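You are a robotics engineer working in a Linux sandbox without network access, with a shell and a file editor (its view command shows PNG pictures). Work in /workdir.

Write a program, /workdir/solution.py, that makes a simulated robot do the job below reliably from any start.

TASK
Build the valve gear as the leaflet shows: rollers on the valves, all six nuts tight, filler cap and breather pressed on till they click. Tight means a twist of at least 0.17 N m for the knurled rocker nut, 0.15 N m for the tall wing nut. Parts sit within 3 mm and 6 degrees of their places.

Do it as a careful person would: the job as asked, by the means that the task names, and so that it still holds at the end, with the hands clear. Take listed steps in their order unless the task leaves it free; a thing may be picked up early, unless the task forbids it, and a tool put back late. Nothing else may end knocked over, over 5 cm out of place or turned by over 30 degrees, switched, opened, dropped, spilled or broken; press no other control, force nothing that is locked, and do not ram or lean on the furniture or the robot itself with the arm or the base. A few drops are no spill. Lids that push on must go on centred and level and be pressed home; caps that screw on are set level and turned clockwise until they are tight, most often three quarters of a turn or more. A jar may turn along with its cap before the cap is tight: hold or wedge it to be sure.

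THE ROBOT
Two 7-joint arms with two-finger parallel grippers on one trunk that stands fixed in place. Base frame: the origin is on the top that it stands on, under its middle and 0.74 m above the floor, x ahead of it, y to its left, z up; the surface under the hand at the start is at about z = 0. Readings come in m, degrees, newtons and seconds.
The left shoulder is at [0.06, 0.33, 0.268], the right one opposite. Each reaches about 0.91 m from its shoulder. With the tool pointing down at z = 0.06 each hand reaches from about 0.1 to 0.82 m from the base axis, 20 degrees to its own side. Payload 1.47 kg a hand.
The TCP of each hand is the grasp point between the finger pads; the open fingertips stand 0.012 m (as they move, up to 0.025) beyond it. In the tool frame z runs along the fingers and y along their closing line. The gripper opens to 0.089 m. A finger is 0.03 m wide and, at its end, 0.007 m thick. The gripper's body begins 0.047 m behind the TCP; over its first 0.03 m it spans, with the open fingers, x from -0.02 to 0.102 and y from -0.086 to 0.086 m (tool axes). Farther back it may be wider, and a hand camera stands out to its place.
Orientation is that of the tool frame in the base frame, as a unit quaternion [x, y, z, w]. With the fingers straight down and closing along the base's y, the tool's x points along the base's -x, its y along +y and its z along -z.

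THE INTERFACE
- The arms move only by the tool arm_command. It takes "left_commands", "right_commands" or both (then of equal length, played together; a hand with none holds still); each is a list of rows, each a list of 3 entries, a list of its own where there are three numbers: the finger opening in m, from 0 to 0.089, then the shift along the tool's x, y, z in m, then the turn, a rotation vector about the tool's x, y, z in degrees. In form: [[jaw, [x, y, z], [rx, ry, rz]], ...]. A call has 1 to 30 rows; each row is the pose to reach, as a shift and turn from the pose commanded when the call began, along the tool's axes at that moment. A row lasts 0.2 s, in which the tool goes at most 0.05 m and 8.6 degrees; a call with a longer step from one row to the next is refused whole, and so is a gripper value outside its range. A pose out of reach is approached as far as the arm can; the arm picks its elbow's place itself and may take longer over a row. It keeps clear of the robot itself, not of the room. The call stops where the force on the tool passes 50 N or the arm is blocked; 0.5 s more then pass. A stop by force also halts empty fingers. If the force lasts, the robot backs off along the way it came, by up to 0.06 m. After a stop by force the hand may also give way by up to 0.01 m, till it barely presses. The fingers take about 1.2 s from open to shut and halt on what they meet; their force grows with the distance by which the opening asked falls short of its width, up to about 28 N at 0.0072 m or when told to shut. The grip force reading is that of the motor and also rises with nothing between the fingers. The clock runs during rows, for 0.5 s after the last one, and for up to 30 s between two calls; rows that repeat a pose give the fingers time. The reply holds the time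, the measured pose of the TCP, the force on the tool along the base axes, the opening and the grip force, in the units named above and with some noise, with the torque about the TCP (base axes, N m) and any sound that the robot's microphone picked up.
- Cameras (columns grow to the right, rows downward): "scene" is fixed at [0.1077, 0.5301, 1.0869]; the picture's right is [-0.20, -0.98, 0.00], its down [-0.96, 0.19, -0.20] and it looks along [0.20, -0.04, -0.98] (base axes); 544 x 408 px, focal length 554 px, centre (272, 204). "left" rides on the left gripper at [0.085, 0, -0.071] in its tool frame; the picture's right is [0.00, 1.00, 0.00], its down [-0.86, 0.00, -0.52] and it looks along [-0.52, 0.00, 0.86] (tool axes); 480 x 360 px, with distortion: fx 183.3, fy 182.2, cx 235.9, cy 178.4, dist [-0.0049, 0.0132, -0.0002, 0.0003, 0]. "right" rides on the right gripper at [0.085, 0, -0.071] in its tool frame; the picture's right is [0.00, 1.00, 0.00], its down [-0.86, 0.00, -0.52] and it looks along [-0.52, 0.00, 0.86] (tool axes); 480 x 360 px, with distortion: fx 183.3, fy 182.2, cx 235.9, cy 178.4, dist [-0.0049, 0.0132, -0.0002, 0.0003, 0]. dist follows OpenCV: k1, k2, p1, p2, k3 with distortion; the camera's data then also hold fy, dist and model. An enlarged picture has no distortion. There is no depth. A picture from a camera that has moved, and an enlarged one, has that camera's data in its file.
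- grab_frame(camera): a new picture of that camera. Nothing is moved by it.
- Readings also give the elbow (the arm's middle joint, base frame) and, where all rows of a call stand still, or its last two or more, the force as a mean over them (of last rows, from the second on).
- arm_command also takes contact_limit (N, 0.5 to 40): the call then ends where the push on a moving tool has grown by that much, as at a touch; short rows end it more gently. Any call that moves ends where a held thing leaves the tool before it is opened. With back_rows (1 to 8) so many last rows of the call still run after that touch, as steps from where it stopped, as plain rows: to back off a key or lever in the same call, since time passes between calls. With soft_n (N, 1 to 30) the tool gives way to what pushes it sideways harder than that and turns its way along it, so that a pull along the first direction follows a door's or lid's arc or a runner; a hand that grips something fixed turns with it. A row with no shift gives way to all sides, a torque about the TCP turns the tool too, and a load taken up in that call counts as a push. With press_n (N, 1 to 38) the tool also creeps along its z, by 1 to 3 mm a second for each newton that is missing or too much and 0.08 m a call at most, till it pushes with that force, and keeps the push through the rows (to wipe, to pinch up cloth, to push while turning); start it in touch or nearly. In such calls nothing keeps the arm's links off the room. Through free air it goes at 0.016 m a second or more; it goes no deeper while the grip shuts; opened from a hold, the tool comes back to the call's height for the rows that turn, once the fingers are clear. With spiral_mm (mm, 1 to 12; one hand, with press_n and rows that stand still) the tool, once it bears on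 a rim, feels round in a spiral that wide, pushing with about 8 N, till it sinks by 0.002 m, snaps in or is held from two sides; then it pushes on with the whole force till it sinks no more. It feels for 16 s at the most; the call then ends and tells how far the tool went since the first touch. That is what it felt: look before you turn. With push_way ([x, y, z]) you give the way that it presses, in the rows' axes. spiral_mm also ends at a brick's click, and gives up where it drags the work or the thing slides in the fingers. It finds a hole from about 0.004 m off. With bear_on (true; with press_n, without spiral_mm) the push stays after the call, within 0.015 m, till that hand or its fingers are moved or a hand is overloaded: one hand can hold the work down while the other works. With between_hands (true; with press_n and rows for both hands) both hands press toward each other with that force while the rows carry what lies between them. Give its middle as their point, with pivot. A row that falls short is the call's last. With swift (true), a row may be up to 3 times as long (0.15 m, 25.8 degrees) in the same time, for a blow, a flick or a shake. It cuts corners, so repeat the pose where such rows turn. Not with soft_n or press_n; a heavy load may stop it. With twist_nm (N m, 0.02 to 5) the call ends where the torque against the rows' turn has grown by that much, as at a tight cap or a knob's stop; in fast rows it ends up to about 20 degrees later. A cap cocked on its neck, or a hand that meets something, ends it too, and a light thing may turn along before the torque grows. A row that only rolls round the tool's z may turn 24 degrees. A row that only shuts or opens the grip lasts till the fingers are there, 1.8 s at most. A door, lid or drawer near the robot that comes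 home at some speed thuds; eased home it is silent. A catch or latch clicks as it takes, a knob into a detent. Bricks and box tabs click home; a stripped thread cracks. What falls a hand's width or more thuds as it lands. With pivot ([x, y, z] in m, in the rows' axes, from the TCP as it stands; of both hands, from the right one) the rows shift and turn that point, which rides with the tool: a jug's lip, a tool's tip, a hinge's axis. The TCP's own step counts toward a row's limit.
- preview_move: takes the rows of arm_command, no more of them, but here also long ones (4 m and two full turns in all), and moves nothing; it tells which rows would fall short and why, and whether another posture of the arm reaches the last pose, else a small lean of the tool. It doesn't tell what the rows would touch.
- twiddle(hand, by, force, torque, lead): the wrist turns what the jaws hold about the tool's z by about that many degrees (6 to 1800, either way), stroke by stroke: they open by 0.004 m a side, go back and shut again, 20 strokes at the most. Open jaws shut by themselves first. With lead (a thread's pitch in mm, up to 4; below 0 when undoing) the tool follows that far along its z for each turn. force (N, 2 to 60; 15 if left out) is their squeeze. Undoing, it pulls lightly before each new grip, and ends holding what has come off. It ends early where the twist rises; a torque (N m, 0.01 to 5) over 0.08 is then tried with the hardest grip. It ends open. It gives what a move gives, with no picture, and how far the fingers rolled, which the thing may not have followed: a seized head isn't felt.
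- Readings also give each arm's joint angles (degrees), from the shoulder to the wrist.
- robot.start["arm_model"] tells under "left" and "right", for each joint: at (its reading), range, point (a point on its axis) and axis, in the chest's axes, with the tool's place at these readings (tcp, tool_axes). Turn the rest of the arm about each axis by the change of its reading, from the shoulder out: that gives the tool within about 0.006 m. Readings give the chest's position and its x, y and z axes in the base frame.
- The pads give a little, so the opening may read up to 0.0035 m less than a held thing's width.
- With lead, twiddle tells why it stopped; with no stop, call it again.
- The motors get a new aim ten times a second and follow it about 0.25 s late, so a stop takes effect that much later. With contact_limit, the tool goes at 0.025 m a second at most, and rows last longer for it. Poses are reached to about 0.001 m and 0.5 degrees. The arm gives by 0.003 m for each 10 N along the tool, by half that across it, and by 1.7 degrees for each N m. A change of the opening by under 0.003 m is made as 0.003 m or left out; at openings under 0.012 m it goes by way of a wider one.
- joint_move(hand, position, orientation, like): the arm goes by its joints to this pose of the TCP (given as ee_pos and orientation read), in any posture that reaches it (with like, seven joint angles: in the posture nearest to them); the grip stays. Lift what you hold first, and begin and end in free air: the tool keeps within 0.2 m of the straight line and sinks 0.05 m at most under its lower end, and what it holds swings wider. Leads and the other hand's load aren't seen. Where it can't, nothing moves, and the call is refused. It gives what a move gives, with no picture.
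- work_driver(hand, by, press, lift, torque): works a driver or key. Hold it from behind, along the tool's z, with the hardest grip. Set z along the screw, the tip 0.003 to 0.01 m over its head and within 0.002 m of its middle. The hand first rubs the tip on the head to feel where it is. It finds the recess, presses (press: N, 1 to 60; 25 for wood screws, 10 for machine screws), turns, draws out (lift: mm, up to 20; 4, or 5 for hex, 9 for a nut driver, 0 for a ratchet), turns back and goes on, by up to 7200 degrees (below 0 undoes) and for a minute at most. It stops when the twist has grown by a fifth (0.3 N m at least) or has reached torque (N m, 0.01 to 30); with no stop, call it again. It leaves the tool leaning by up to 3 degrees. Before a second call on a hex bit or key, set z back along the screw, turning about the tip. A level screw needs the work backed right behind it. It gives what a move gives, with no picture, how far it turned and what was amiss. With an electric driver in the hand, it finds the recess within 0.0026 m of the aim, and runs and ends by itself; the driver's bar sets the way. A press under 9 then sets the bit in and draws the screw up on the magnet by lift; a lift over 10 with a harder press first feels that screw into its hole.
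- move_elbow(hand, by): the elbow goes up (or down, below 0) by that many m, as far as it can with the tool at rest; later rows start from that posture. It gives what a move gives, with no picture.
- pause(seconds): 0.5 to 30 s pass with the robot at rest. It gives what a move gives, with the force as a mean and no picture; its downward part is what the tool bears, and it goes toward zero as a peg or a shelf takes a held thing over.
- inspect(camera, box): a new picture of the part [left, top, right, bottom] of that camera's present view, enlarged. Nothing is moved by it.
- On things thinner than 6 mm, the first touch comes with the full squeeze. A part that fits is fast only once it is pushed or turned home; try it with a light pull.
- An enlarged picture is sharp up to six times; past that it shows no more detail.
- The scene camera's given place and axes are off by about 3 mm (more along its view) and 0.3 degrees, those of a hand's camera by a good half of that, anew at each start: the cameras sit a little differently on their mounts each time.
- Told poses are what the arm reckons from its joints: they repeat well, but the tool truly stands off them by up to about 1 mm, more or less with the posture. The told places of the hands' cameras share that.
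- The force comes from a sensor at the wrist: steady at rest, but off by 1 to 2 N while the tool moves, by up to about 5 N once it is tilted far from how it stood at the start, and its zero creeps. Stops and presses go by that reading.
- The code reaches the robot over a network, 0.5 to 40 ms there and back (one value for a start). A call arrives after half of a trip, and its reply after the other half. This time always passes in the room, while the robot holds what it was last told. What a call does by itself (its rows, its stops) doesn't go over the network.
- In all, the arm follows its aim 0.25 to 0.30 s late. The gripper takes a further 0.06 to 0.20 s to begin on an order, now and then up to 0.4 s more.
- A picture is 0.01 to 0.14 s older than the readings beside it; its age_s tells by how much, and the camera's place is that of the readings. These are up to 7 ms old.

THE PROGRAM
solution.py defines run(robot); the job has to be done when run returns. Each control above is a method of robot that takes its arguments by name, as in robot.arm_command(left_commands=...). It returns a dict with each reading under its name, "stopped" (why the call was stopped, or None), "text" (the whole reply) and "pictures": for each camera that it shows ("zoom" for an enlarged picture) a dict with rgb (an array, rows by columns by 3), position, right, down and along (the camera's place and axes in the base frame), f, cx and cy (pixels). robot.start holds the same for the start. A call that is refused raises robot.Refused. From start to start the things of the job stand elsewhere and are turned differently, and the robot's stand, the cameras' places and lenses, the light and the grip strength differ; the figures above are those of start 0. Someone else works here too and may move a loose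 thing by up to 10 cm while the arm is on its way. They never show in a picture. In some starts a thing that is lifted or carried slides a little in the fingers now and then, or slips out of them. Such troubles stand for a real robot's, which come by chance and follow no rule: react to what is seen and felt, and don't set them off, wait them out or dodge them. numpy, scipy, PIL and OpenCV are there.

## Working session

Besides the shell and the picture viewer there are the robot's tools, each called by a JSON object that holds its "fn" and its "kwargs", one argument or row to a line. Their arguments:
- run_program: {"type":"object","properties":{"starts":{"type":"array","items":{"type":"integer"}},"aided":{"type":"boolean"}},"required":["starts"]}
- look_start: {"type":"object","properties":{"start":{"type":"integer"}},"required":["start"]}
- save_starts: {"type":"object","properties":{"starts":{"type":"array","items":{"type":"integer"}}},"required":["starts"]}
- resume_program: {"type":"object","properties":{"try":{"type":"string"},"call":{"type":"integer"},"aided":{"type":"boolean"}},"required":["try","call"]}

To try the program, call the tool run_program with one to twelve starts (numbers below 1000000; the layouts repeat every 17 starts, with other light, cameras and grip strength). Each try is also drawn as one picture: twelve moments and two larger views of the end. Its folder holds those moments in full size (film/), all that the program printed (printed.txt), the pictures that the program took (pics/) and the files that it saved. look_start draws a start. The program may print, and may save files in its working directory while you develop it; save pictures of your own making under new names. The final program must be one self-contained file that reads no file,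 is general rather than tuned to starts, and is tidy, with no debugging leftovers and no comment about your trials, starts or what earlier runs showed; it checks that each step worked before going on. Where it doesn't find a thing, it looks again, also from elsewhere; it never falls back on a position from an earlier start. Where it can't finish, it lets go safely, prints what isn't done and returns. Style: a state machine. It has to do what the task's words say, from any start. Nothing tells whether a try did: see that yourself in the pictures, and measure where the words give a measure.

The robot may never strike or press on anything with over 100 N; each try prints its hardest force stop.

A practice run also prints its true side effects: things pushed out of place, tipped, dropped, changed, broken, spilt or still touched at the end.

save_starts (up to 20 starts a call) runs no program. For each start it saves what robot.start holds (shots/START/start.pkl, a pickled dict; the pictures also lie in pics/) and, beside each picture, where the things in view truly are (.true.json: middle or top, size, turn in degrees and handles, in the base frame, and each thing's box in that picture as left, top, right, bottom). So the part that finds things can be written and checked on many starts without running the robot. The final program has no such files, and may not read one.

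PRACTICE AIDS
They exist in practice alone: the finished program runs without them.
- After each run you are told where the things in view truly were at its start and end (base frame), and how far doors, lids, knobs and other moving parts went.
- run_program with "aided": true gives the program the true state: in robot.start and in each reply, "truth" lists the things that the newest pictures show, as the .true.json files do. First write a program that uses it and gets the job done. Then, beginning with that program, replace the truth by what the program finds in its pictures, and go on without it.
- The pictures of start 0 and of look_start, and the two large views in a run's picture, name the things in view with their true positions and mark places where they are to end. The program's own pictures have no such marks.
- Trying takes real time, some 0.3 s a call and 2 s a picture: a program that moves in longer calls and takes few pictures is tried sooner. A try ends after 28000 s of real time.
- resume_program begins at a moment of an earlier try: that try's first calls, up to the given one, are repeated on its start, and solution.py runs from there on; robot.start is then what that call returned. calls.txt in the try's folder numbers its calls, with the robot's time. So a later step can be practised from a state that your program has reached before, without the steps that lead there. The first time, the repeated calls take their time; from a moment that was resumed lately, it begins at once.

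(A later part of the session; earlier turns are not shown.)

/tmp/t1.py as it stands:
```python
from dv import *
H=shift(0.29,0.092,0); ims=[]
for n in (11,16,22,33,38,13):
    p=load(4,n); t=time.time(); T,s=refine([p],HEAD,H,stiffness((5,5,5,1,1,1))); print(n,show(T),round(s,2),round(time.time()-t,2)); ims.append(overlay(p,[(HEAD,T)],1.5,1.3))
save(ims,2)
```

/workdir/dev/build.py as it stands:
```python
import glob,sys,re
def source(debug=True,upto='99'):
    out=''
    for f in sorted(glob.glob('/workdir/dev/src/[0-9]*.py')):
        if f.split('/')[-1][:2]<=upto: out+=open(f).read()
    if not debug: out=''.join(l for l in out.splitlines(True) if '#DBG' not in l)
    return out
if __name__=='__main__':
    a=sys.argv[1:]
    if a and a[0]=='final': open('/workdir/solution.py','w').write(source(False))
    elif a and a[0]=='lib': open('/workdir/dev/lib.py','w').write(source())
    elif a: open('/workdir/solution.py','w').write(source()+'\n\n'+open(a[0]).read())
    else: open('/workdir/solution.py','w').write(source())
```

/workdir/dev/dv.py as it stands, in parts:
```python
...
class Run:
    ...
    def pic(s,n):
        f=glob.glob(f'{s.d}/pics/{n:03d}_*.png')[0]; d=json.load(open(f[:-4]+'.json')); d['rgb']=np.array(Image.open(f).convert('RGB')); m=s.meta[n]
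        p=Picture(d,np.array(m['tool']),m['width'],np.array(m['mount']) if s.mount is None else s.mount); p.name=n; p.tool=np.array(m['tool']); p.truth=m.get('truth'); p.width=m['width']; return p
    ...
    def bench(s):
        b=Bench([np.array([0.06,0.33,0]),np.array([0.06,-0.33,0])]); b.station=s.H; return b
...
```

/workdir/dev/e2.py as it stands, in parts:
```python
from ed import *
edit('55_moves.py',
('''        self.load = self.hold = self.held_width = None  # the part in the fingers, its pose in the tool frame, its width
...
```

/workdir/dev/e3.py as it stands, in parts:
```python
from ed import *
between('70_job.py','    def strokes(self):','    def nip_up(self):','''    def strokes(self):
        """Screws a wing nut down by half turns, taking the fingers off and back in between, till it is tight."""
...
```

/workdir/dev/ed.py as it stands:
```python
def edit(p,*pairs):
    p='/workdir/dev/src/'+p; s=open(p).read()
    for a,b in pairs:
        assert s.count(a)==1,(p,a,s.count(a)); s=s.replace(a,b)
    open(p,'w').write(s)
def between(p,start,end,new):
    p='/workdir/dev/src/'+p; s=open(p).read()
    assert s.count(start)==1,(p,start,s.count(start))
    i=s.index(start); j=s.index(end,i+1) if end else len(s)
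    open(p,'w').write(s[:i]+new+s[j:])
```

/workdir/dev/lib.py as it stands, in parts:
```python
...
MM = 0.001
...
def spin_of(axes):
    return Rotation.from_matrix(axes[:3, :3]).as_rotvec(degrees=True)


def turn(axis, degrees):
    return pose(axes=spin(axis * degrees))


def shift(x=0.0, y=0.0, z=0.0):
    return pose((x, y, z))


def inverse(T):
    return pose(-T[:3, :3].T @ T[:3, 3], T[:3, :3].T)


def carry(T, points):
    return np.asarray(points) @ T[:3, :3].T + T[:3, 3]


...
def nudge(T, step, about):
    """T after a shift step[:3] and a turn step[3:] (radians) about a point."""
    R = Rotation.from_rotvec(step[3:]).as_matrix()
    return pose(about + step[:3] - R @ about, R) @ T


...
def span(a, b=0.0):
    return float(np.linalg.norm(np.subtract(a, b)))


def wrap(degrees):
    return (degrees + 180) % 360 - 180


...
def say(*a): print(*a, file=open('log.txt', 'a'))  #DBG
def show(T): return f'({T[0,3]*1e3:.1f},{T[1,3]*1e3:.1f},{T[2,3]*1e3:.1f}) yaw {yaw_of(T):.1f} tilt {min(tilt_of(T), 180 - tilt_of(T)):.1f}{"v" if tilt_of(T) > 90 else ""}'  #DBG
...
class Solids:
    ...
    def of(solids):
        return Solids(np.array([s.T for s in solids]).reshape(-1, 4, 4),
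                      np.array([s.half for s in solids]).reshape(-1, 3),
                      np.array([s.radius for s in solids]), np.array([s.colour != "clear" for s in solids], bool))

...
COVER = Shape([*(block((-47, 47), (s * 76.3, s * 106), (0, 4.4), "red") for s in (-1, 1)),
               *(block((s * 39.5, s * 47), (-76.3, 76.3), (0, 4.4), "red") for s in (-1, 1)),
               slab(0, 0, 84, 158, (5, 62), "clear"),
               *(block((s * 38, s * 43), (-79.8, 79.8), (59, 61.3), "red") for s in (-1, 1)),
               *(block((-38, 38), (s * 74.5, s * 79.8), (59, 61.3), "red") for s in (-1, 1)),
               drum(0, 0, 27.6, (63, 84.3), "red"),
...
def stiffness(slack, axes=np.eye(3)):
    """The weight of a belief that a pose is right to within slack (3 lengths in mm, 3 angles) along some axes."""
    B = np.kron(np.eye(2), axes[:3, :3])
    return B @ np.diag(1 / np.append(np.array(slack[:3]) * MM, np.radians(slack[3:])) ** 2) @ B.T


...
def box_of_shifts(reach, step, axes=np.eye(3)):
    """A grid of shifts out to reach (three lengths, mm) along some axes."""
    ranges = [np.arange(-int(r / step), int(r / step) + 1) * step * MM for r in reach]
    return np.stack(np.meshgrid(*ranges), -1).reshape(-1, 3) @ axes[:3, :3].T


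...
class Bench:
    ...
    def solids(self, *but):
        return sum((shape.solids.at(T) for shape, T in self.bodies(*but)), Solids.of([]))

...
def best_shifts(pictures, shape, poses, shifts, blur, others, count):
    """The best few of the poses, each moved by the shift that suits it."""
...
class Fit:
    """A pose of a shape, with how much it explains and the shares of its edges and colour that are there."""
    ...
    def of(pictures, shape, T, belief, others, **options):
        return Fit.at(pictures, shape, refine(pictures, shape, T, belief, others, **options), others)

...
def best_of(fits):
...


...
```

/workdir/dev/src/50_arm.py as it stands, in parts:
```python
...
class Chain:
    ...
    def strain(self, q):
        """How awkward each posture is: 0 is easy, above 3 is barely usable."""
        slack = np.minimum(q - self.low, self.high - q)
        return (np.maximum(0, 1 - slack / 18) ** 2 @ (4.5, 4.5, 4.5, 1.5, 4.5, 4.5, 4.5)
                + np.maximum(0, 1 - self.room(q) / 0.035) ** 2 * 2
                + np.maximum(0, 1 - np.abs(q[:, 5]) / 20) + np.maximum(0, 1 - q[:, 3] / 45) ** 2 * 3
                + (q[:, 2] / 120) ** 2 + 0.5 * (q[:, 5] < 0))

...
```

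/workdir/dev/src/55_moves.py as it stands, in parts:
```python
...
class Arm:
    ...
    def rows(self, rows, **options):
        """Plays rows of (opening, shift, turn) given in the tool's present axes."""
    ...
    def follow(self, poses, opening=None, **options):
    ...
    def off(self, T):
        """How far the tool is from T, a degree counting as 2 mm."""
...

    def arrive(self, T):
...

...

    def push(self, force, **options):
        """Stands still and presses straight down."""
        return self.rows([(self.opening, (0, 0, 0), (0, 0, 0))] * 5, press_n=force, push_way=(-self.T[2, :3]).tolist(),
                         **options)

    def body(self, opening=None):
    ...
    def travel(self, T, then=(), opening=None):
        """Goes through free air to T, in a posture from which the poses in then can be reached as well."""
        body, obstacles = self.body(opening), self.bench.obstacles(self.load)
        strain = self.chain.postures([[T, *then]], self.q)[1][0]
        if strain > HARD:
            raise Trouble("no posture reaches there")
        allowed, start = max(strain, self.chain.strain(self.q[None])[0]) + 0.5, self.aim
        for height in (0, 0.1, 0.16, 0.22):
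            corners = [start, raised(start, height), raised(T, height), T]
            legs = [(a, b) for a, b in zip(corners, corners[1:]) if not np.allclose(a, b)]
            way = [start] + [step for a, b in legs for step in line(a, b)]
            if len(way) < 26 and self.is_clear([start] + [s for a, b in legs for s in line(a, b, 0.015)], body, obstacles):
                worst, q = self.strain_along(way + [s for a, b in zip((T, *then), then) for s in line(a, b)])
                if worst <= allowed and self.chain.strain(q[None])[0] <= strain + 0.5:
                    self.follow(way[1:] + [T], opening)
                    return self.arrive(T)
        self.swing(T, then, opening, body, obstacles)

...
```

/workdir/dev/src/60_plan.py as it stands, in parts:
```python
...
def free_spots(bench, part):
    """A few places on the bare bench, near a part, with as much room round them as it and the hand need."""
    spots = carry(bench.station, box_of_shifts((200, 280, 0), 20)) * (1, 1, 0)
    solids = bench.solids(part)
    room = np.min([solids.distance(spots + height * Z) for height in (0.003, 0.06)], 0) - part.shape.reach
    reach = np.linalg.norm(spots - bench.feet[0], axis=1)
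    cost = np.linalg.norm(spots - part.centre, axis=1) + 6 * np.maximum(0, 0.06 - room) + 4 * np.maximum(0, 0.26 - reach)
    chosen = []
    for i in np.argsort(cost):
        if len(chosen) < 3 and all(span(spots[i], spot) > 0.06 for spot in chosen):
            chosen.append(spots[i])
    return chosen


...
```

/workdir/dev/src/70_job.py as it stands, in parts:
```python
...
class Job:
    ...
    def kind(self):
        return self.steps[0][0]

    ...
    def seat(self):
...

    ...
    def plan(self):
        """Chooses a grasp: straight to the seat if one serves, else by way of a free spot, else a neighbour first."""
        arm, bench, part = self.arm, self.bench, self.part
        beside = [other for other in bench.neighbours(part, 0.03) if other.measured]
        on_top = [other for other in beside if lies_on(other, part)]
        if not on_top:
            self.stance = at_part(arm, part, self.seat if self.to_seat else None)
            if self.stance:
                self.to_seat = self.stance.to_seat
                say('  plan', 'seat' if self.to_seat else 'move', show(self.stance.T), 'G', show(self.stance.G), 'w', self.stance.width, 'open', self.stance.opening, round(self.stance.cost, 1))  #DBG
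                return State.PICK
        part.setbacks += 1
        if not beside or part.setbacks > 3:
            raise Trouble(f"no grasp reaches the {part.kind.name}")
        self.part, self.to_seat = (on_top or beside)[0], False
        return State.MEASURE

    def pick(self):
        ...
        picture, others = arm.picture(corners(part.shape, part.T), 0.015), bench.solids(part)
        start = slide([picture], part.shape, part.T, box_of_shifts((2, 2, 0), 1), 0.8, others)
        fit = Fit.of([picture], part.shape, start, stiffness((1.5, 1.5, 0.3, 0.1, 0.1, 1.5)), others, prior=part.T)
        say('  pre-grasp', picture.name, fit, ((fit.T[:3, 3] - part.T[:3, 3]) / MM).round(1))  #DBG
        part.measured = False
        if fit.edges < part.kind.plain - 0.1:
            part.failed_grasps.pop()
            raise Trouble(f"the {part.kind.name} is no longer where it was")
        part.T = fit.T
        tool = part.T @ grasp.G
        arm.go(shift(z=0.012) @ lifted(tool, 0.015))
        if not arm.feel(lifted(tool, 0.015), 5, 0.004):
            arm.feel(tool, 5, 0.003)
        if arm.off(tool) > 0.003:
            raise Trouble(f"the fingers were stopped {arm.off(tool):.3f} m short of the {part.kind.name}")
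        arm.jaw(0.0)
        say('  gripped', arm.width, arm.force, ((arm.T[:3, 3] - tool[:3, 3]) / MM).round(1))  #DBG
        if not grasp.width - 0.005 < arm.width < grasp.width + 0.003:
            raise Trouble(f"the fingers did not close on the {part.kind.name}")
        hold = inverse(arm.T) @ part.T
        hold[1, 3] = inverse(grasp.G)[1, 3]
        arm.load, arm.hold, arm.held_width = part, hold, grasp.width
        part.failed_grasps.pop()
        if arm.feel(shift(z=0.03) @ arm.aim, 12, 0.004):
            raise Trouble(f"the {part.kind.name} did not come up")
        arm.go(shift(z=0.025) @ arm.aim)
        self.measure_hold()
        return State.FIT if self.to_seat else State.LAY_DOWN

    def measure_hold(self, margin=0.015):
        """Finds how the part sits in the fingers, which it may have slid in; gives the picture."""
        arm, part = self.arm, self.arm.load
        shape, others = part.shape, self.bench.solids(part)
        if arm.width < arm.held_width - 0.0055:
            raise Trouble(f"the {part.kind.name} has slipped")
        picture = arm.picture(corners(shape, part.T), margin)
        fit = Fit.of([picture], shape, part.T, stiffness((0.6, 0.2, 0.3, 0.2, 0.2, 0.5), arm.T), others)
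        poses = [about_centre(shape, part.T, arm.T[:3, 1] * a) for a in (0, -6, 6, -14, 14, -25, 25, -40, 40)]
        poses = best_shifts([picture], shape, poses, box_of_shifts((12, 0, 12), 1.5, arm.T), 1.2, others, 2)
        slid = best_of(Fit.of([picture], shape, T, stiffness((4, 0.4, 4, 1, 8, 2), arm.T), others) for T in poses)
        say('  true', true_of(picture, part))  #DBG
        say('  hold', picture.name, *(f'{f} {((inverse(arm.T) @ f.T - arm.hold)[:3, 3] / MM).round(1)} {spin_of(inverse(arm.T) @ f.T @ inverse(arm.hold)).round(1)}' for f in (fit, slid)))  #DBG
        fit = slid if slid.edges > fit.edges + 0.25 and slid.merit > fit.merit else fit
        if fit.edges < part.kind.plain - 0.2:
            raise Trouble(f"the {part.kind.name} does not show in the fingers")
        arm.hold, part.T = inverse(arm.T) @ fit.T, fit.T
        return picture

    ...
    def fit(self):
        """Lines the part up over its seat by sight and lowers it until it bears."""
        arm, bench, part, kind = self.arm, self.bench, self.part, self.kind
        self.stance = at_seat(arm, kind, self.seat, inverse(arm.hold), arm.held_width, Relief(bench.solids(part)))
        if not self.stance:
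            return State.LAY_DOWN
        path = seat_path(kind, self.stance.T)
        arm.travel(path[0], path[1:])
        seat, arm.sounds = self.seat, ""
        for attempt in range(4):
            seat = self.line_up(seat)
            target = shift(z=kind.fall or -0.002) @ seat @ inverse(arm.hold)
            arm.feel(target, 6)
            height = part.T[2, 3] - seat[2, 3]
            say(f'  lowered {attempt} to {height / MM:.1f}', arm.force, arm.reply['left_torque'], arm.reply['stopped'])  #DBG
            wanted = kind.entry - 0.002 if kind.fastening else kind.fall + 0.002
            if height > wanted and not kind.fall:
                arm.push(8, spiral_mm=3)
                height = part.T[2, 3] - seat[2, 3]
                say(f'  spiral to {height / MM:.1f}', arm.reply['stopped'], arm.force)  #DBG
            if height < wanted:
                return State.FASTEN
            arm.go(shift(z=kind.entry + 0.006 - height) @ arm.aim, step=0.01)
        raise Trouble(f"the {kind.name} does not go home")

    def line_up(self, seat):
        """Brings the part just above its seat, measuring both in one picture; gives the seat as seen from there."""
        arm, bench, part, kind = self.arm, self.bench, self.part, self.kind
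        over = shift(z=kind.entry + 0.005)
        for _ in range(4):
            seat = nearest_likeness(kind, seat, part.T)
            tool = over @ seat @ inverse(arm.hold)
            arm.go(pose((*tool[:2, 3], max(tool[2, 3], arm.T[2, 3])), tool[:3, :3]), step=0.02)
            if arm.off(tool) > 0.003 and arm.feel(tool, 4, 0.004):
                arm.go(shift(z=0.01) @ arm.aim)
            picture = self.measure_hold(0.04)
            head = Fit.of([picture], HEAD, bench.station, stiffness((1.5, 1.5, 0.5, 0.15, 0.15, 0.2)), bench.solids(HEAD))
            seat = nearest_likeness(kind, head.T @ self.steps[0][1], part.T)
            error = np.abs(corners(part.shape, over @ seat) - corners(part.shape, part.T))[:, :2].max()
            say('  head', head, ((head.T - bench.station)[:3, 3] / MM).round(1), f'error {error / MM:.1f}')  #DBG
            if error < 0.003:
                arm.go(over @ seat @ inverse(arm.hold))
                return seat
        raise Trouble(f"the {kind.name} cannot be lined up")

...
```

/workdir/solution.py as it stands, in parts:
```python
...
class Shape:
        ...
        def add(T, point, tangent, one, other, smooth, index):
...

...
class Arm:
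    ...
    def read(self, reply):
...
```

```bash
cd /workdir && sed -i 's/@ (4.5, 4.5, 4.5, 1.5, 4.5, 4.5, 4.5)/@ (3, 1.5, 1.5, 1.5, 1.5, 1.5, 4.5)/' dev/src/50_arm.py && sed -i 's/if len(chosen) < 3 and all/if len(chosen) < 5 and all/' dev/src/60_plan.py && awk '/PLAN 5 cover/{f=1} f{print} /MEASURE 4/{exit}' runs/022_start44/log.txt | grep -v "recognised\|known" | cut -c1-250 | head -70
```

```text
1380 cpu80 PLAN 5 cover
  plan seat (426.1,385.7,93.7) yaw -65.5 tilt 0.1v pitch 0 open 0.04 0.1
1380 cpu80 PICK 5 cover
  pre-grasp 540 <(426.2,385.8,0.7) yaw 9.6 tilt 0.1 m1101 e0.64 t0.80> [-0.1  0.2 -0.3]
  gripped 0.0272 [-0.9 -0.1  3.1] [-0.5 -0.  -0.2]
  true [ 0.2 -1.   0.3] yaw -1 tilt 0/0.1
  hold 546 <(425.8,385.7,55.3) yaw 9.5 tilt 0.1 m746 e0.53 t0.78> [0.2 0.1 0.3] [ 0.  -0.   0.1] <(424.4,390.9,48.7) yaw 9.3 tilt 0.5 m325 e0.22 t0.77> [-5.1 -0.8  6.9] [ 0.3 -0.4  0.4]
1395 cpu81 FIT 5 cover
TROUBLE FIT the arm fell short by 0.147 m: stopped in row 5 (left hand): the held thing left the tool; the commanded pose is now the measured one
1396 cpu81 RECOVER 5 cover
  holding 0.0  (405.0,401.6,220.0) yaw -66.8 tilt 0.3v
1397 cpu81 SEARCH 5 cover
1399 cpu88 IDENTIFY 5 cover
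1399 cpu88 CHOOSE 5 cover
1399 cpu88 MEASURE 5 cover
  examined cover [554, 556] <(426.4,388.4,0.3) yaw 10.0 tilt 0.1 m2454 e0.62 t0.81> from (426.0,389.0,-0.1) yaw 9.9 tilt 0.2
  examined breather [558, 560] <(416.4,534.8,14.7) yaw 92.3 tilt 89.3 m325 e0.62 t0.90> from (418.0,530.4,19.6) yaw 0.6 tilt 89.5
  third view 562 <(416.5,534.8,15.0) yaw 1.8 tilt 89.2 m511 e0.63 t0.90>
1424 cpu95 PLAN 5 cover
  plan seat (426.6,388.3,93.1) yaw -140.0 tilt 0.1v pitch 0 open 0.04 0.1
1424 cpu95 PICK 5 cover
  pre-grasp 565 <(427.1,387.8,-0.1) yaw 10.2 tilt 0.1 m1096 e0.55 t0.86> [ 0.7 -0.6 -0.4]
  gripped 0.028 [ 0.4 -0.2  0.9] [0.1 0.3 0.6]
  true [ 0.4 -0.2  1.1] yaw -0 tilt 0/0.1
  hold 571 <(427.6,387.5,54.6) yaw 10.0 tilt 0.2 m949 e0.50 t0.86> [-0.2  0.2  0.2] [-0.1 -0.1  0.2] <(428.8,388.3,50.3) yaw 9.9 tilt 5.5 m514 e0.25 t0.83> [-1.7  0.1  4.5] [0.4 5.5 0.1]
1436 cpu96 FIT 5 cover
  swing (427.8,387.3,148.2) yaw -139.9 tilt 0.1v [   2.  -12.  -11.  144.   -3.   48. -146.] -> (290.0,492.8,217.9) yaw -149.7 tilt 0.2v [-62. -41.  23. 151.  16.  69. 160.] 1
  true [0.4 0.1 1.4] yaw -0 tilt 0/0.3
  hold 579 <(289.4,493.0,80.3) yaw 0.6 tilt 0.2 m685 e0.44 t0.76> [-0.2  0.   0.1] [ 0.  -0.1 -0.3] <(286.7,492.3,81.6) yaw 0.2 tilt 1.9 m654 e0.43 t0.77> [ 2.6  0.9 -1.1] [-0.6  1.4  0. ]
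  head <(288.9,492.8,0.2) yaw 0.1 tilt 0.1 m19 e0.40 t0.42> [-0.8 -0.1 -0. ] error 1.6
  lowered 0 to 19.2 [ 1.1  1.  -1.2] [0.12, -0.1, -0.08] stopped in row 7 (left hand): the force on the tool changed by as much as was asked; the commanded pose now lies on the row's line, as far along as the tool got
  spiral to 11.5 stopped in row 5 (left hand): it sank and bears again, or is held from two sides; the commanded pose is now the measured one [ 0.5  0.4 -0.8]
  true [ 0.1 -1.2  1.7] yaw -1 tilt 2/0.2
  hold 585 <(287.7,492.5,80.4) yaw -0.2 tilt 0.7 m631 e0.42 t0.76> [ 1.3 -0.  -0.3] [-0.   0.5  0.5] <(286.6,491.8,80.9) yaw -0.3 tilt 1.8 m767 e0.48 t0.78> [ 2.6 -0.  -0.8] [0.  1.6 0.7]
  head <(289.0,492.9,0.2) yaw 0.1 tilt 0.1 m-55 e0.39 t0.39> [-0.8  0.  -0. ] error 1.8
  lowered 1 to 19.0 [ 0.6  3.4 -0.7] [0.11, -0.04, -0.02] stopped in row 7 (left hand): the force on the tool changed by as much as was asked; the commanded pose now lies on the row's line, as far along as the tool got
  spiral to 11.7 stopped in row 5 (left hand): it sank and bears again, or is held from two sides; the commanded pose is now the measured one [-0.2  0.3 -0.4]
  true [-0.9 -1.6  2. ] yaw -1 tilt 4/0.2
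  hold 591 <(290.5,492.6,80.8) yaw 0.0 tilt 0.3 m238 e0.25 t0.66> [-0.4 -0.2  0.1] [0.1 0.1 0. ] <(288.7,492.8,72.0) yaw 0.2 tilt 4.4 m179 e0.27 t0.61> [1.2 0.9 8.8] [-0.9 -4.2 -0.2]
  head <(289.2,493.1,0.1) yaw 0.1 tilt 0.1 m-139 e0.39 t0.34> [-0.6  0.2 -0.1] error 1.5
  lowered 2 to 18.6 [ 0.4  3.3 -0.9] [0.15, -0.12, -0.04] stopped in row 8 (left hand): the force on the tool changed by as much as was asked; the commanded pose now lies on the row's line, as far along as the tool got
  spiral to 11.9 stopped in row 5 (left hand): it sank and bears again, or is held from two sides; the commanded pose is now the measured one [ 0.   0.1 -0.4]
  true [-1.7 -1.2  1.7] yaw -1 tilt 4/0.2
  hold 597 <(290.0,493.0,79.9) yaw -0.4 tilt 0.3 m262 e0.26 t0.67> [-0.1 -0.2  0.2] [0.1 0.1 0.4] <(284.9,489.5,91.1) yaw -0.2 tilt 1.9 m271 e0.27 t0.68> [  6.   -0.7 -11.1] [ 0.8 -1.5  0.2]
  head <(288.9,493.1,0.2) yaw 0.1 tilt 0.1 m-185 e0.37 t0.33> [-0.9  0.2 -0.1] error 2.1
  lowered 3 to 17.8 [ 0.5  2.8 -0.4] [0.07, -0.05, -0.01] stopped in row 8 (left hand): the force on the tool changed by as much as was asked; the commanded pose now lies on the row's line, as far along as the tool got
  spiral to 11.0 stopped in row 5 (left hand): it sank and bears again, or is held from two sides; the commanded pose is now the measured one [ 0.2  0.  -0.4]
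TROUBLE FIT the cover does not go home
1490 cpu98 RECOVER 5 cover
  holding 0.028  (290.0,500.4,174.7) yaw -150.1 tilt 2.6v
1494 cpu98 FIT 5 cover
  true [-2.  -0.9  1.8] yaw -1 tilt 4/0.2
  hold 607 <(290.1,492.8,79.9) yaw 0.1 tilt 0.3 m247 e0.26 t0.67> [-0.2 -0.2  0.2] [0.1 0.1 0.1] <(282.0,488.1,89.9) yaw -0.3 tilt 0.9 m102 e0.23 t0.59> [ 9.1 -0.  -9.9] [ 0.1 -1.1  0.4]
  head <(289.4,492.8,0.2) yaw 0.1 tilt 0.1 m-225 e0.36 t0.30> [-0.4 -0.1 -0.1] error 1.0
  lowered 0 to 18.6 [ 0.7  2.4 -0.4] [0.1, -0.06, -0.03] stopped in row 8 (left hand): the force on the tool changed by as much as was asked; the commanded pose now lies on the row's line, as far along as the tool got
  spiral to 10.9 stopped in row 5 (left hand): it sank and bears again, or is held from two sides; the commanded pose is now the measured one [ 0.4  0.8 -0.8]
  true [-2.  -1.1  2.7] yaw -2 tilt 4/0.2
  hold 613 <(290.1,493.2,81.1) yaw -0.1 tilt 0.2 m274 e0.26 t0.68> [-0.1 -0.1  0.1] [0.  0.  0.3] <(281.0,487.9,85.6) yaw -0.3 tilt 5.7 m295 e0.30 t0.65> [10.4  0.  -4.5] [-0.3  5.8  0.4]
  head <(288.9,492.8,0.1) yaw 0.1 tilt 0.0 m-204 e0.36 t0.33> [-0.9 -0.1 -0.1] error 1.6
  lowered 1 to 17.9 [ 1.2  1.2 -1.3] [0.06, -0.09, -0.08] stopped in row 8 (left hand): the force on the tool changed by as much as was asked; the commanded pose now lies on the row's line, as far along as the tool got
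  spiral to 12.6 stopped in row 5 (left hand): it sank and bears again, or is held from two sides; the commanded pose is now the measured one [ 0.1  0.1 -0.9]
  true [-2.5 -1.4  2.6] yaw -3 tilt 5/0.2
  hold 619 <(289.8,493.3,80.2) yaw 0.1 tilt 0.3 m185 e0.25 t0.63> [-0.  -0.2  0.1] [0.1 0.  0.5] <(281.3,488.8,91.2) yaw 0.4 tilt 0.5 m127 e0.20 t0.64> [  9.4   0.5 -11. ] [-0.2 -0.3  0.2]
  head <(289.0,493.0,0.3) yaw 0.2 tilt 0.1 m-188 e0.41 t0.31> [-0.7  0.1  0.1] error 1.0
  lowered 2 to 17.4 [ 0.6  3.  -1.1] [0.15, -0.04, -0.04] stopped in row 8 (left hand): the force on the tool changed by as much as was asked; the commanded pose now lies on the row's line, as far along as the tool got
  spiral to 11.2 stopped in row 5 (left hand): it sank and bears again, or is held from two sides; the commanded pose is now the measured one [ 0.4  0.1 -0.9]
  true [-2.4 -0.9  3.4] yaw -4 tilt 5/0.3
  hold 626 <(290.6,492.7,80.4) yaw -0.3 tilt 0.2 m192 e0.25 t0.63> [ 0.1 -0.1  0.1] [-0.   0.1  0.8] <(278.2,485.2,91.1) yaw 1.0 tilt 5.3 m126 e0.23 t0.62> [ 14.4   0.2 -10.8] [-0.5  5.4 -0.6]
  head <(289.0,492.5,0.2) yaw 0.1 tilt 0.1 m-188 e0.39 t0.32> [-0.8 -0.4 -0. ] error 2.3
  lowered 3 to 17.3 [ 0.1  2.7 -0.7] [0.1, -0.03, 0.02] stopped in row 8 (left hand): the force on the tool changed by as much as was asked; the commanded pose now lies on the row's line, as far along as the tool got
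```

```bash
cd /workdir && cat dev/t1.py; cat > dev/d9.py <<'E'
from dv import *
R=Run('022_start44'); b=R.bench(); b.station=shift(0.2897,0.4929,0.0002)@turn(Z,0.1)
p0=R.pic(579); hold=inverse(p0.tool)@shift(0.2894,0.4930,0.0803)@turn(Z,0.6)
others=b.solids()
for n in (579,585,591,597,607,613,619,626):
    p=R.pic(n); T=p.tool@hold; t=[t for t in p.truth if 'cover' in t['name']][0]
    def rep(f): return f'{f} {((np.array(t["centre"])-carry(f.T,COVER.centre))/MM).round(1)}'
    print(n,'true yaw',round(wrap(t['yaw']+90),1),'tilt',t.get('tilt'),'prior',show(T))
    t0=time.time()
    about=lambda a,c: nudge(T,np.append(np.zeros(3),np.radians(a*p.tool[:3,1]+c*p.tool[:3,2])),p.tool[:3,3]+0.017*p.tool[:3,2])
    poses=[about(a,c) for a in (0,-2,2,-4,4,-7,7) for c in (0,-1.5,1.5,-3,3,-5,5)]
    poses=best_shifts([p],COVER,poses,box_of_shifts((1.5,0,3),1.5,p.tool),1.2,others,3)
    f=best_of(Fit.of([p],COVER,P,stiffness((2,0.6,2,1,3,2),p.tool),others) for P in poses)
    print('   grid ',rep(f),f'{time.time()-t0:.1f}s')
    f=Fit.of([p],COVER,T,stiffness((3,1,3,3,6,3),p.tool),others,tolerances=(4,4,3,3,2,2,1.5,1,0.7,0.5))
    print('   loose',rep(f))
E
./py dev/d9.py
```

```text
def run(robot):
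    job = Job(robot)
    job.steps = [s for s in job.steps if s[0] in (COVERS, BREATHERS, CAPS)]
    COVERS.seats[0][2, 3] -= 0.004; BREATHERS.seats[0][2, 3] -= 0.004; CAPS.seats[0][2, 3] -= 0.004
    state = State.GET_READY
    while state is not State.CHOOSE:
        say(f"{job.arm.reply['t']:.0f} cpu{_time.process_time():.0f} {state.name}")
        state = getattr(job, state.name.lower())()
    checkpoint(job, state)
    for part in job.bench.loose(BREATHERS) + job.bench.loose(CAPS):
        pics = []
        for _ in range(4):
            try: pics.append(job.arm.look(corners(part.shape, part.T), 0.17, 0.012, pics, at=part, opening=0.04))
            except Trouble as t: say('no view', t)
        say('views', part.kind.name, part.centre.round(4).tolist(), [p.name for p in pics])
    job.run(State.CHOOSE)
579 true yaw 0.0 tilt 0 prior (289.4,493.0,80.3) yaw 0.6 tilt 0.0
   grid  <(286.8,492.8,80.7) yaw 0.4 tilt 2.1 m672 e0.45 t0.74> [ 1.7 -0.1  1.1] 0.7s
   loose <(286.6,492.9,81.3) yaw 0.2 tilt 2.0 m666 e0.45 t0.74> [ 1.9 -0.2  0.6]
585 true yaw -1.0 tilt 2 prior (288.7,493.1,80.1) yaw 0.4 tilt 0.1
   grid  <(286.6,491.9,80.8) yaw -0.4 tilt 1.9 m737 e0.47 t0.75> [ 1.2 -0.6  1.1] 0.6s
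   loose <(286.6,491.9,80.8) yaw -0.4 tilt 1.9 m738 e0.47 t0.75> [ 1.2 -0.7  1.1]
591 true yaw -1.0 tilt 4 prior (291.1,493.2,80.6) yaw 0.6 tilt 0.9
   grid  <(286.2,489.6,81.7) yaw -0.7 tilt 4.3 m759 e0.50 t0.72> [ 0.5 -0.8  1.3] 0.6s
   loose <(286.3,489.6,81.6) yaw -0.7 tilt 4.3 m760 e0.51 t0.72> [ 0.4 -0.8  1.3]
597 true yaw -1.0 tilt 4 prior (290.3,493.7,79.9) yaw 0.5 tilt 0.9
   grid  <(285.8,490.5,80.9) yaw -1.1 tilt 3.9 m764 e0.50 t0.73> [ 0.1 -0.3  1.1] 0.6s
   loose <(285.8,490.4,80.9) yaw -1.2 tilt 3.9 m764 e0.50 t0.73> [ 0.1 -0.3  1.1]
607 true yaw -1.0 tilt 4 prior (290.2,493.5,80.0) yaw 1.1 tilt 0.6
   grid  <(286.3,490.0,81.1) yaw -1.0 tilt 4.2 m777 e0.51 t0.72> [-0.6 -0.   0.8] 0.6s
   loose <(286.3,489.9,81.2) yaw -1.0 tilt 4.2 m778 e0.51 t0.72> [-0.6  0.   0.8]
613 true yaw -2.0 tilt 4 prior (290.1,494.0,81.3) yaw 1.2 tilt 1.1
   grid  <(285.8,490.6,82.4) yaw -1.3 tilt 3.8 m815 e0.52 t0.74> [-0.1 -0.2  1.5] 0.6s
   loose <(285.8,490.6,82.5) yaw -1.3 tilt 3.8 m813 e0.52 t0.74> [-0.1 -0.2  1.5]
619 true yaw -2.0 tilt 5 prior (289.7,494.2,80.5) yaw 1.8 tilt 1.2
   grid  <(284.7,490.2,81.8) yaw -2.0 tilt 4.5 m840 e0.53 t0.74> [-0.2 -0.3  1.2] 0.6s
   loose <(284.7,490.1,81.8) yaw -2.0 tilt 4.6 m841 e0.53 t0.74> [-0.2 -0.3  1.2]
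626 true yaw -3.0 tilt 5 prior (290.5,493.7,80.8) yaw 2.3 tilt 1.2
   grid  <(285.1,489.6,82.4) yaw -2.4 tilt 4.8 m823 e0.52 t0.74> [0.2 0.2 1.6] 0.7s
   loose <(285.1,489.6,82.3) yaw -2.4 tilt 4.8 m825 e0.52 t0.74> [0.1 0.2 1.7]
```

```bash
cd /workdir/dev && cat > /tmp/e.py <<'E'
from ed import *
edit('55_moves.py',('''                    self.follow(way[1:] + [T], opening)
                    return self.arrive(T)
''','''                    if self.follow(way[1:] + [T], opening)["stopped"] or self.off(T) < 0.02:
                        return self.arrive(T)
                    break
'''),
('''    def push(self, force, **options):
        """Stands still and presses straight down."""
        return self.rows([(self.opening, (0, 0, 0), (0, 0, 0))] * 5, press_n=force, push_way=(-self.T[2, :3]).tolist(),
                         **options)
''','''    def push(self, force, turns=(0,) * 5, **options):
        """Presses straight down, standing still or turning about the vertical."""
        down = -self.T[2, :3]
        return self.rows([(self.opening, (0, 0, 0), a * down) for a in turns], press_n=force, push_way=down.tolist(),
                         **options)
'''))
edit('70_job.py',('def measure_hold(self, margin=0.015):','def measure_hold(self, margin=0.015, bumped=False):'),
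('''        slid = best_of(Fit.of([picture], shape, T, stiffness((4, 0.4, 4, 1, 8, 2), arm.T), others) for T in poses)
''','''        slid = best_of([Fit.of([picture], shape, T, stiffness((4, 0.4, 4, 1, 8, 2), arm.T), others) for T in poses]
                       + [Fit.of([picture], shape, part.T, stiffness((3, 1, 3, 3, 6, 3), arm.T), others,
                                 tolerances=(4, 4, 3, 3, 2, 2, 1.5, 1, 0.7, 0.5))])
'''),
('''        fit = slid if slid.edges > fit.edges + 0.25 and slid.merit > fit.merit else fit
''','''        doubt = (0.03 if bumped else 0.15) + 0.004 * span(spin_of(slid.T @ inverse(fit.T)))
        fit = slid if slid.edges > fit.edges + doubt and slid.merit > fit.merit else fit
'''),
('seat = self.line_up(seat)','seat = self.line_up(seat, bumped=attempt > 0 or part.setbacks > 0)'),
('def line_up(self, seat):','def line_up(self, seat, bumped):'),
('self.measure_hold(0.04)','self.measure_hold(0.04, bumped)'),
('''            if height > wanted and not kind.fall:
                arm.push(8, spiral_mm=3)
                height = part.T[2, 3] - seat[2, 3]
                say(f'  spiral to {height / MM:.1f}', arm.reply['stopped'], arm.force)  #DBG
''','''            wiggle = np.linspace(0.5, 2.5, 25) * np.sin(np.linspace(0, 6 * np.pi, 25))
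            for options in ({"spiral_mm": 3}, {"turns": wiggle}):
                if height > wanted and not kind.fall and not (kind.is_round and "turns" in options):
                    arm.push(6, **options)
                    height = part.T[2, 3] - seat[2, 3]
                    say(f'  {list(options)[0]} to {height / MM:.1f}', arm.reply['stopped'], arm.force)  #DBG
'''),
('''        part.setbacks += 1
        if not beside or part.setbacks > 3:''','''        part.setbacks, part.measured = part.setbacks + 1, False
        if not beside or part.setbacks > 3:'''))
E
PYTHONPATH=. python3 /tmp/e.py; cd /workdir; for d in runs/022_* runs/02[01]_*; do grep -B3 -A1 "left the tool\|has slipped\|does not show" $d/log.txt | grep -v "true\|hold [0-9]\|^--" | cut -c1-150 | sed "s/^/$(basename $d) /" ; done 2>/dev/null | head -70
```

```text
022_start34 322 cpu36 FIT 14 rocker
022_start34   swing (149.5,521.0,81.2) yaw -106.6 tilt 9.8v [ -31.  -38.  -41.  169.  -27.   55. -152.] -> (290.9,429.9,174.9) yaw 89.5 tilt 9.9v [ 17. -54. -27. 
022_start34 TROUBLE FIT the arm fell short by 0.257 m: stopped (left hand): the held thing left the tool; the commanded pose is now the measured one
022_start34 326 cpu37 RECOVER 14 rocker
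022_start41 453 cpu65 FIT 13 rocker
022_start41 TROUBLE FIT the arm fell short by 0.141 m: stopped in row 6 (left hand): the held thing left the tool; the commanded pose is now the measured one
022_start41 455 cpu65 RECOVER 13 rocker
022_start44 428 cpu47 PICK 11 rocker
022_start44   pre-grasp 314 <(201.4,580.9,-0.2) yaw 67.2 tilt 0.2 m280 e0.70 t0.93> [-0.3  0.6 -0.3]
022_start44   gripped 0.0608 [-0.2 -0.2  0.8] [0.5 0.5 0.6]
022_start44 TROUBLE PICK the arm fell short by 0.001 m: stopped in row 2 (left hand): the held thing left the tool; the commanded pose is now the measured one
022_start44 445 cpu48 RECOVER 11 rocker
022_start44 1395 cpu81 FIT 5 cover
022_start44 TROUBLE FIT the arm fell short by 0.147 m: stopped in row 5 (left hand): the held thing left the tool; the commanded pose is now the measured one
022_start44 1396 cpu81 RECOVER 5 cover
```

```bash
cd /workdir && python3 dev/build.py && (python3 -m pyflakes solution.py 2>/dev/null || python3 - <<'E'
import ast,builtins,sys
src=open('/workdir/solution.py').read(); t=ast.parse(src)
defs=set(dir(builtins))
for n in ast.walk(t):
    if isinstance(n,(ast.FunctionDef,ast.ClassDef)): defs.add(n.name)
    elif isinstance(n,ast.Name) and isinstance(n.ctx,ast.Store): defs.add(n.id)
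    elif isinstance(n,ast.arg): defs.add(n.arg)
    elif isinstance(n,ast.alias): defs.add((n.asname or n.name).split('.')[0])
    elif isinstance(n,ast.ExceptHandler) and n.name: defs.add(n.name)
print('undefined',{n.id for n in ast.walk(t) if isinstance(n,ast.Name) and n.id not in defs})
used={n.id for n in ast.walk(t) if isinstance(n,ast.Name) and isinstance(n.ctx,ast.Load)}|{n.attr for n in ast.walk(t) if isinstance(n,ast.Attribute)}
print('unused',[n.name for n in ast.walk(t) if isinstance(n,(ast.FunctionDef,ast.ClassDef)) and n.name not in used and not n.name.startswith('__')])
E
); ./py dev/sim.py
```

```text
undefined set()
unused ['restore', 'persistent_id', 'reducer_override', 'persistent_load', 'get_ready', 'search', 'identify', 'choose', 'measure', 'plan', 'pick', 'fasten', 'twiddle', 'strokes', 'press', 'check', 'recover', 'finish']
34 rocker 1.6s p1 move c12.8 lean 55 skew 0 G (0.5,11.8,-10.1) yaw -90.0 tilt 56.2 w60/72 bite 4.5 foot 300 gap 0.8 -> tilt 102 lean 22 low 1.0 c0.2
35 pushrod guide 0.6s p2 move c6.9 lean 34 skew 0 G (0.0,12.2,29.9) yaw 90.0 tilt 33.8v w16/28 bite 5.8 foot 14 gap 0.8 -> tilt 0 lean 34 low 1.7 c0.2
36 knurled nut 0.4s p1 move c5.8 lean 34 skew 0 G (3.8,-1.0,33.3) yaw -15.0 tilt 33.8v w22/34 bite 7.2 foot 35 gap 3.4 -> tilt 0 lean 34 low 1.0 c0.8
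37 gasket 0.5s p1 seat c3.0 lean 0 skew 0 G (-42.9,0.0,25.5) yaw -90.0 tilt 0.0v w8/20 bite 2.3 foot 263 gap 0.8
38 knurled nut 0.2s p1 move c4.0 lean 8 skew 0 G (7.7,2.1,31.2) yaw 15.0 tilt 0.0v w22/34 bite 8.0 foot 165 gap 0.9 -> tilt 0 lean 0 low 1.0 c0.2
39 rocker 0.4s p1 seat c5.0 lean 20 skew 0 G (-21.7,0.0,31.2) yaw 0.0 tilt 11.2v w20/24 bite 5.7 foot 45 gap 0.8
40 pushrod guide 0.4s p3 move c8.1 lean 0 skew 15 G (0.0,-8.0,27.0) yaw -90.0 tilt 0.0v w16/37 bite 7.0 foot 13 gap 2.0 -> tilt 0 lean 0 low 1.0 c0.8
41 rocker 0.3s p1 move c12.1 lean 53 skew 0 G (0.5,-16.1,-7.1) yaw 90.0 tilt 67.5 w60/72 bite 5.2 foot 185 gap 1.9 -> tilt 90 lean 23 low 1.2 c0.2
42 pushrod guide 0.6s p5 move c7.1 lean 34 skew 0 G (-6.1,-0.0,26.8) yaw 180.0 tilt 33.8v w58/66 bite 5.2 foot 16 gap 0.8 -> tilt 0 lean 34 low 1.7 c0.3
43 pushrod guide 0.4s p1 seat c1.1 lean 0 skew 0 G (12.0,-0.0,23.2) yaw -0.0 tilt 0.0v w58/70 bite 7.0 foot 283 gap 1.9
45 pushrod guide 0.4s p1 seat c4.8 lean 0 skew 0 G (-12.0,0.0,27.5) yaw 180.0 tilt 0.0v w58/62 bite 2.7 foot 148 gap 1.0
```

```bash
cd /workdir/dev && cat > /tmp/e.py <<'E'
from ed import *
edit('70_job.py',('''        part.T = fit.T
        tool = part.T @ grasp.G
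''','''        tool, part.T = fit.T @ inverse(part.T) @ grasp.T, fit.T
'''),('hold = inverse(arm.T) @ part.T\n        hold[1, 3]','hold = inverse(arm.T) @ tool @ inverse(grasp.G)\n        hold[1, 3]'))
E
PYTHONPATH=. python3 /tmp/e.py; cd /workdir; python3 dev/build.py
```

```text
(no output)
```

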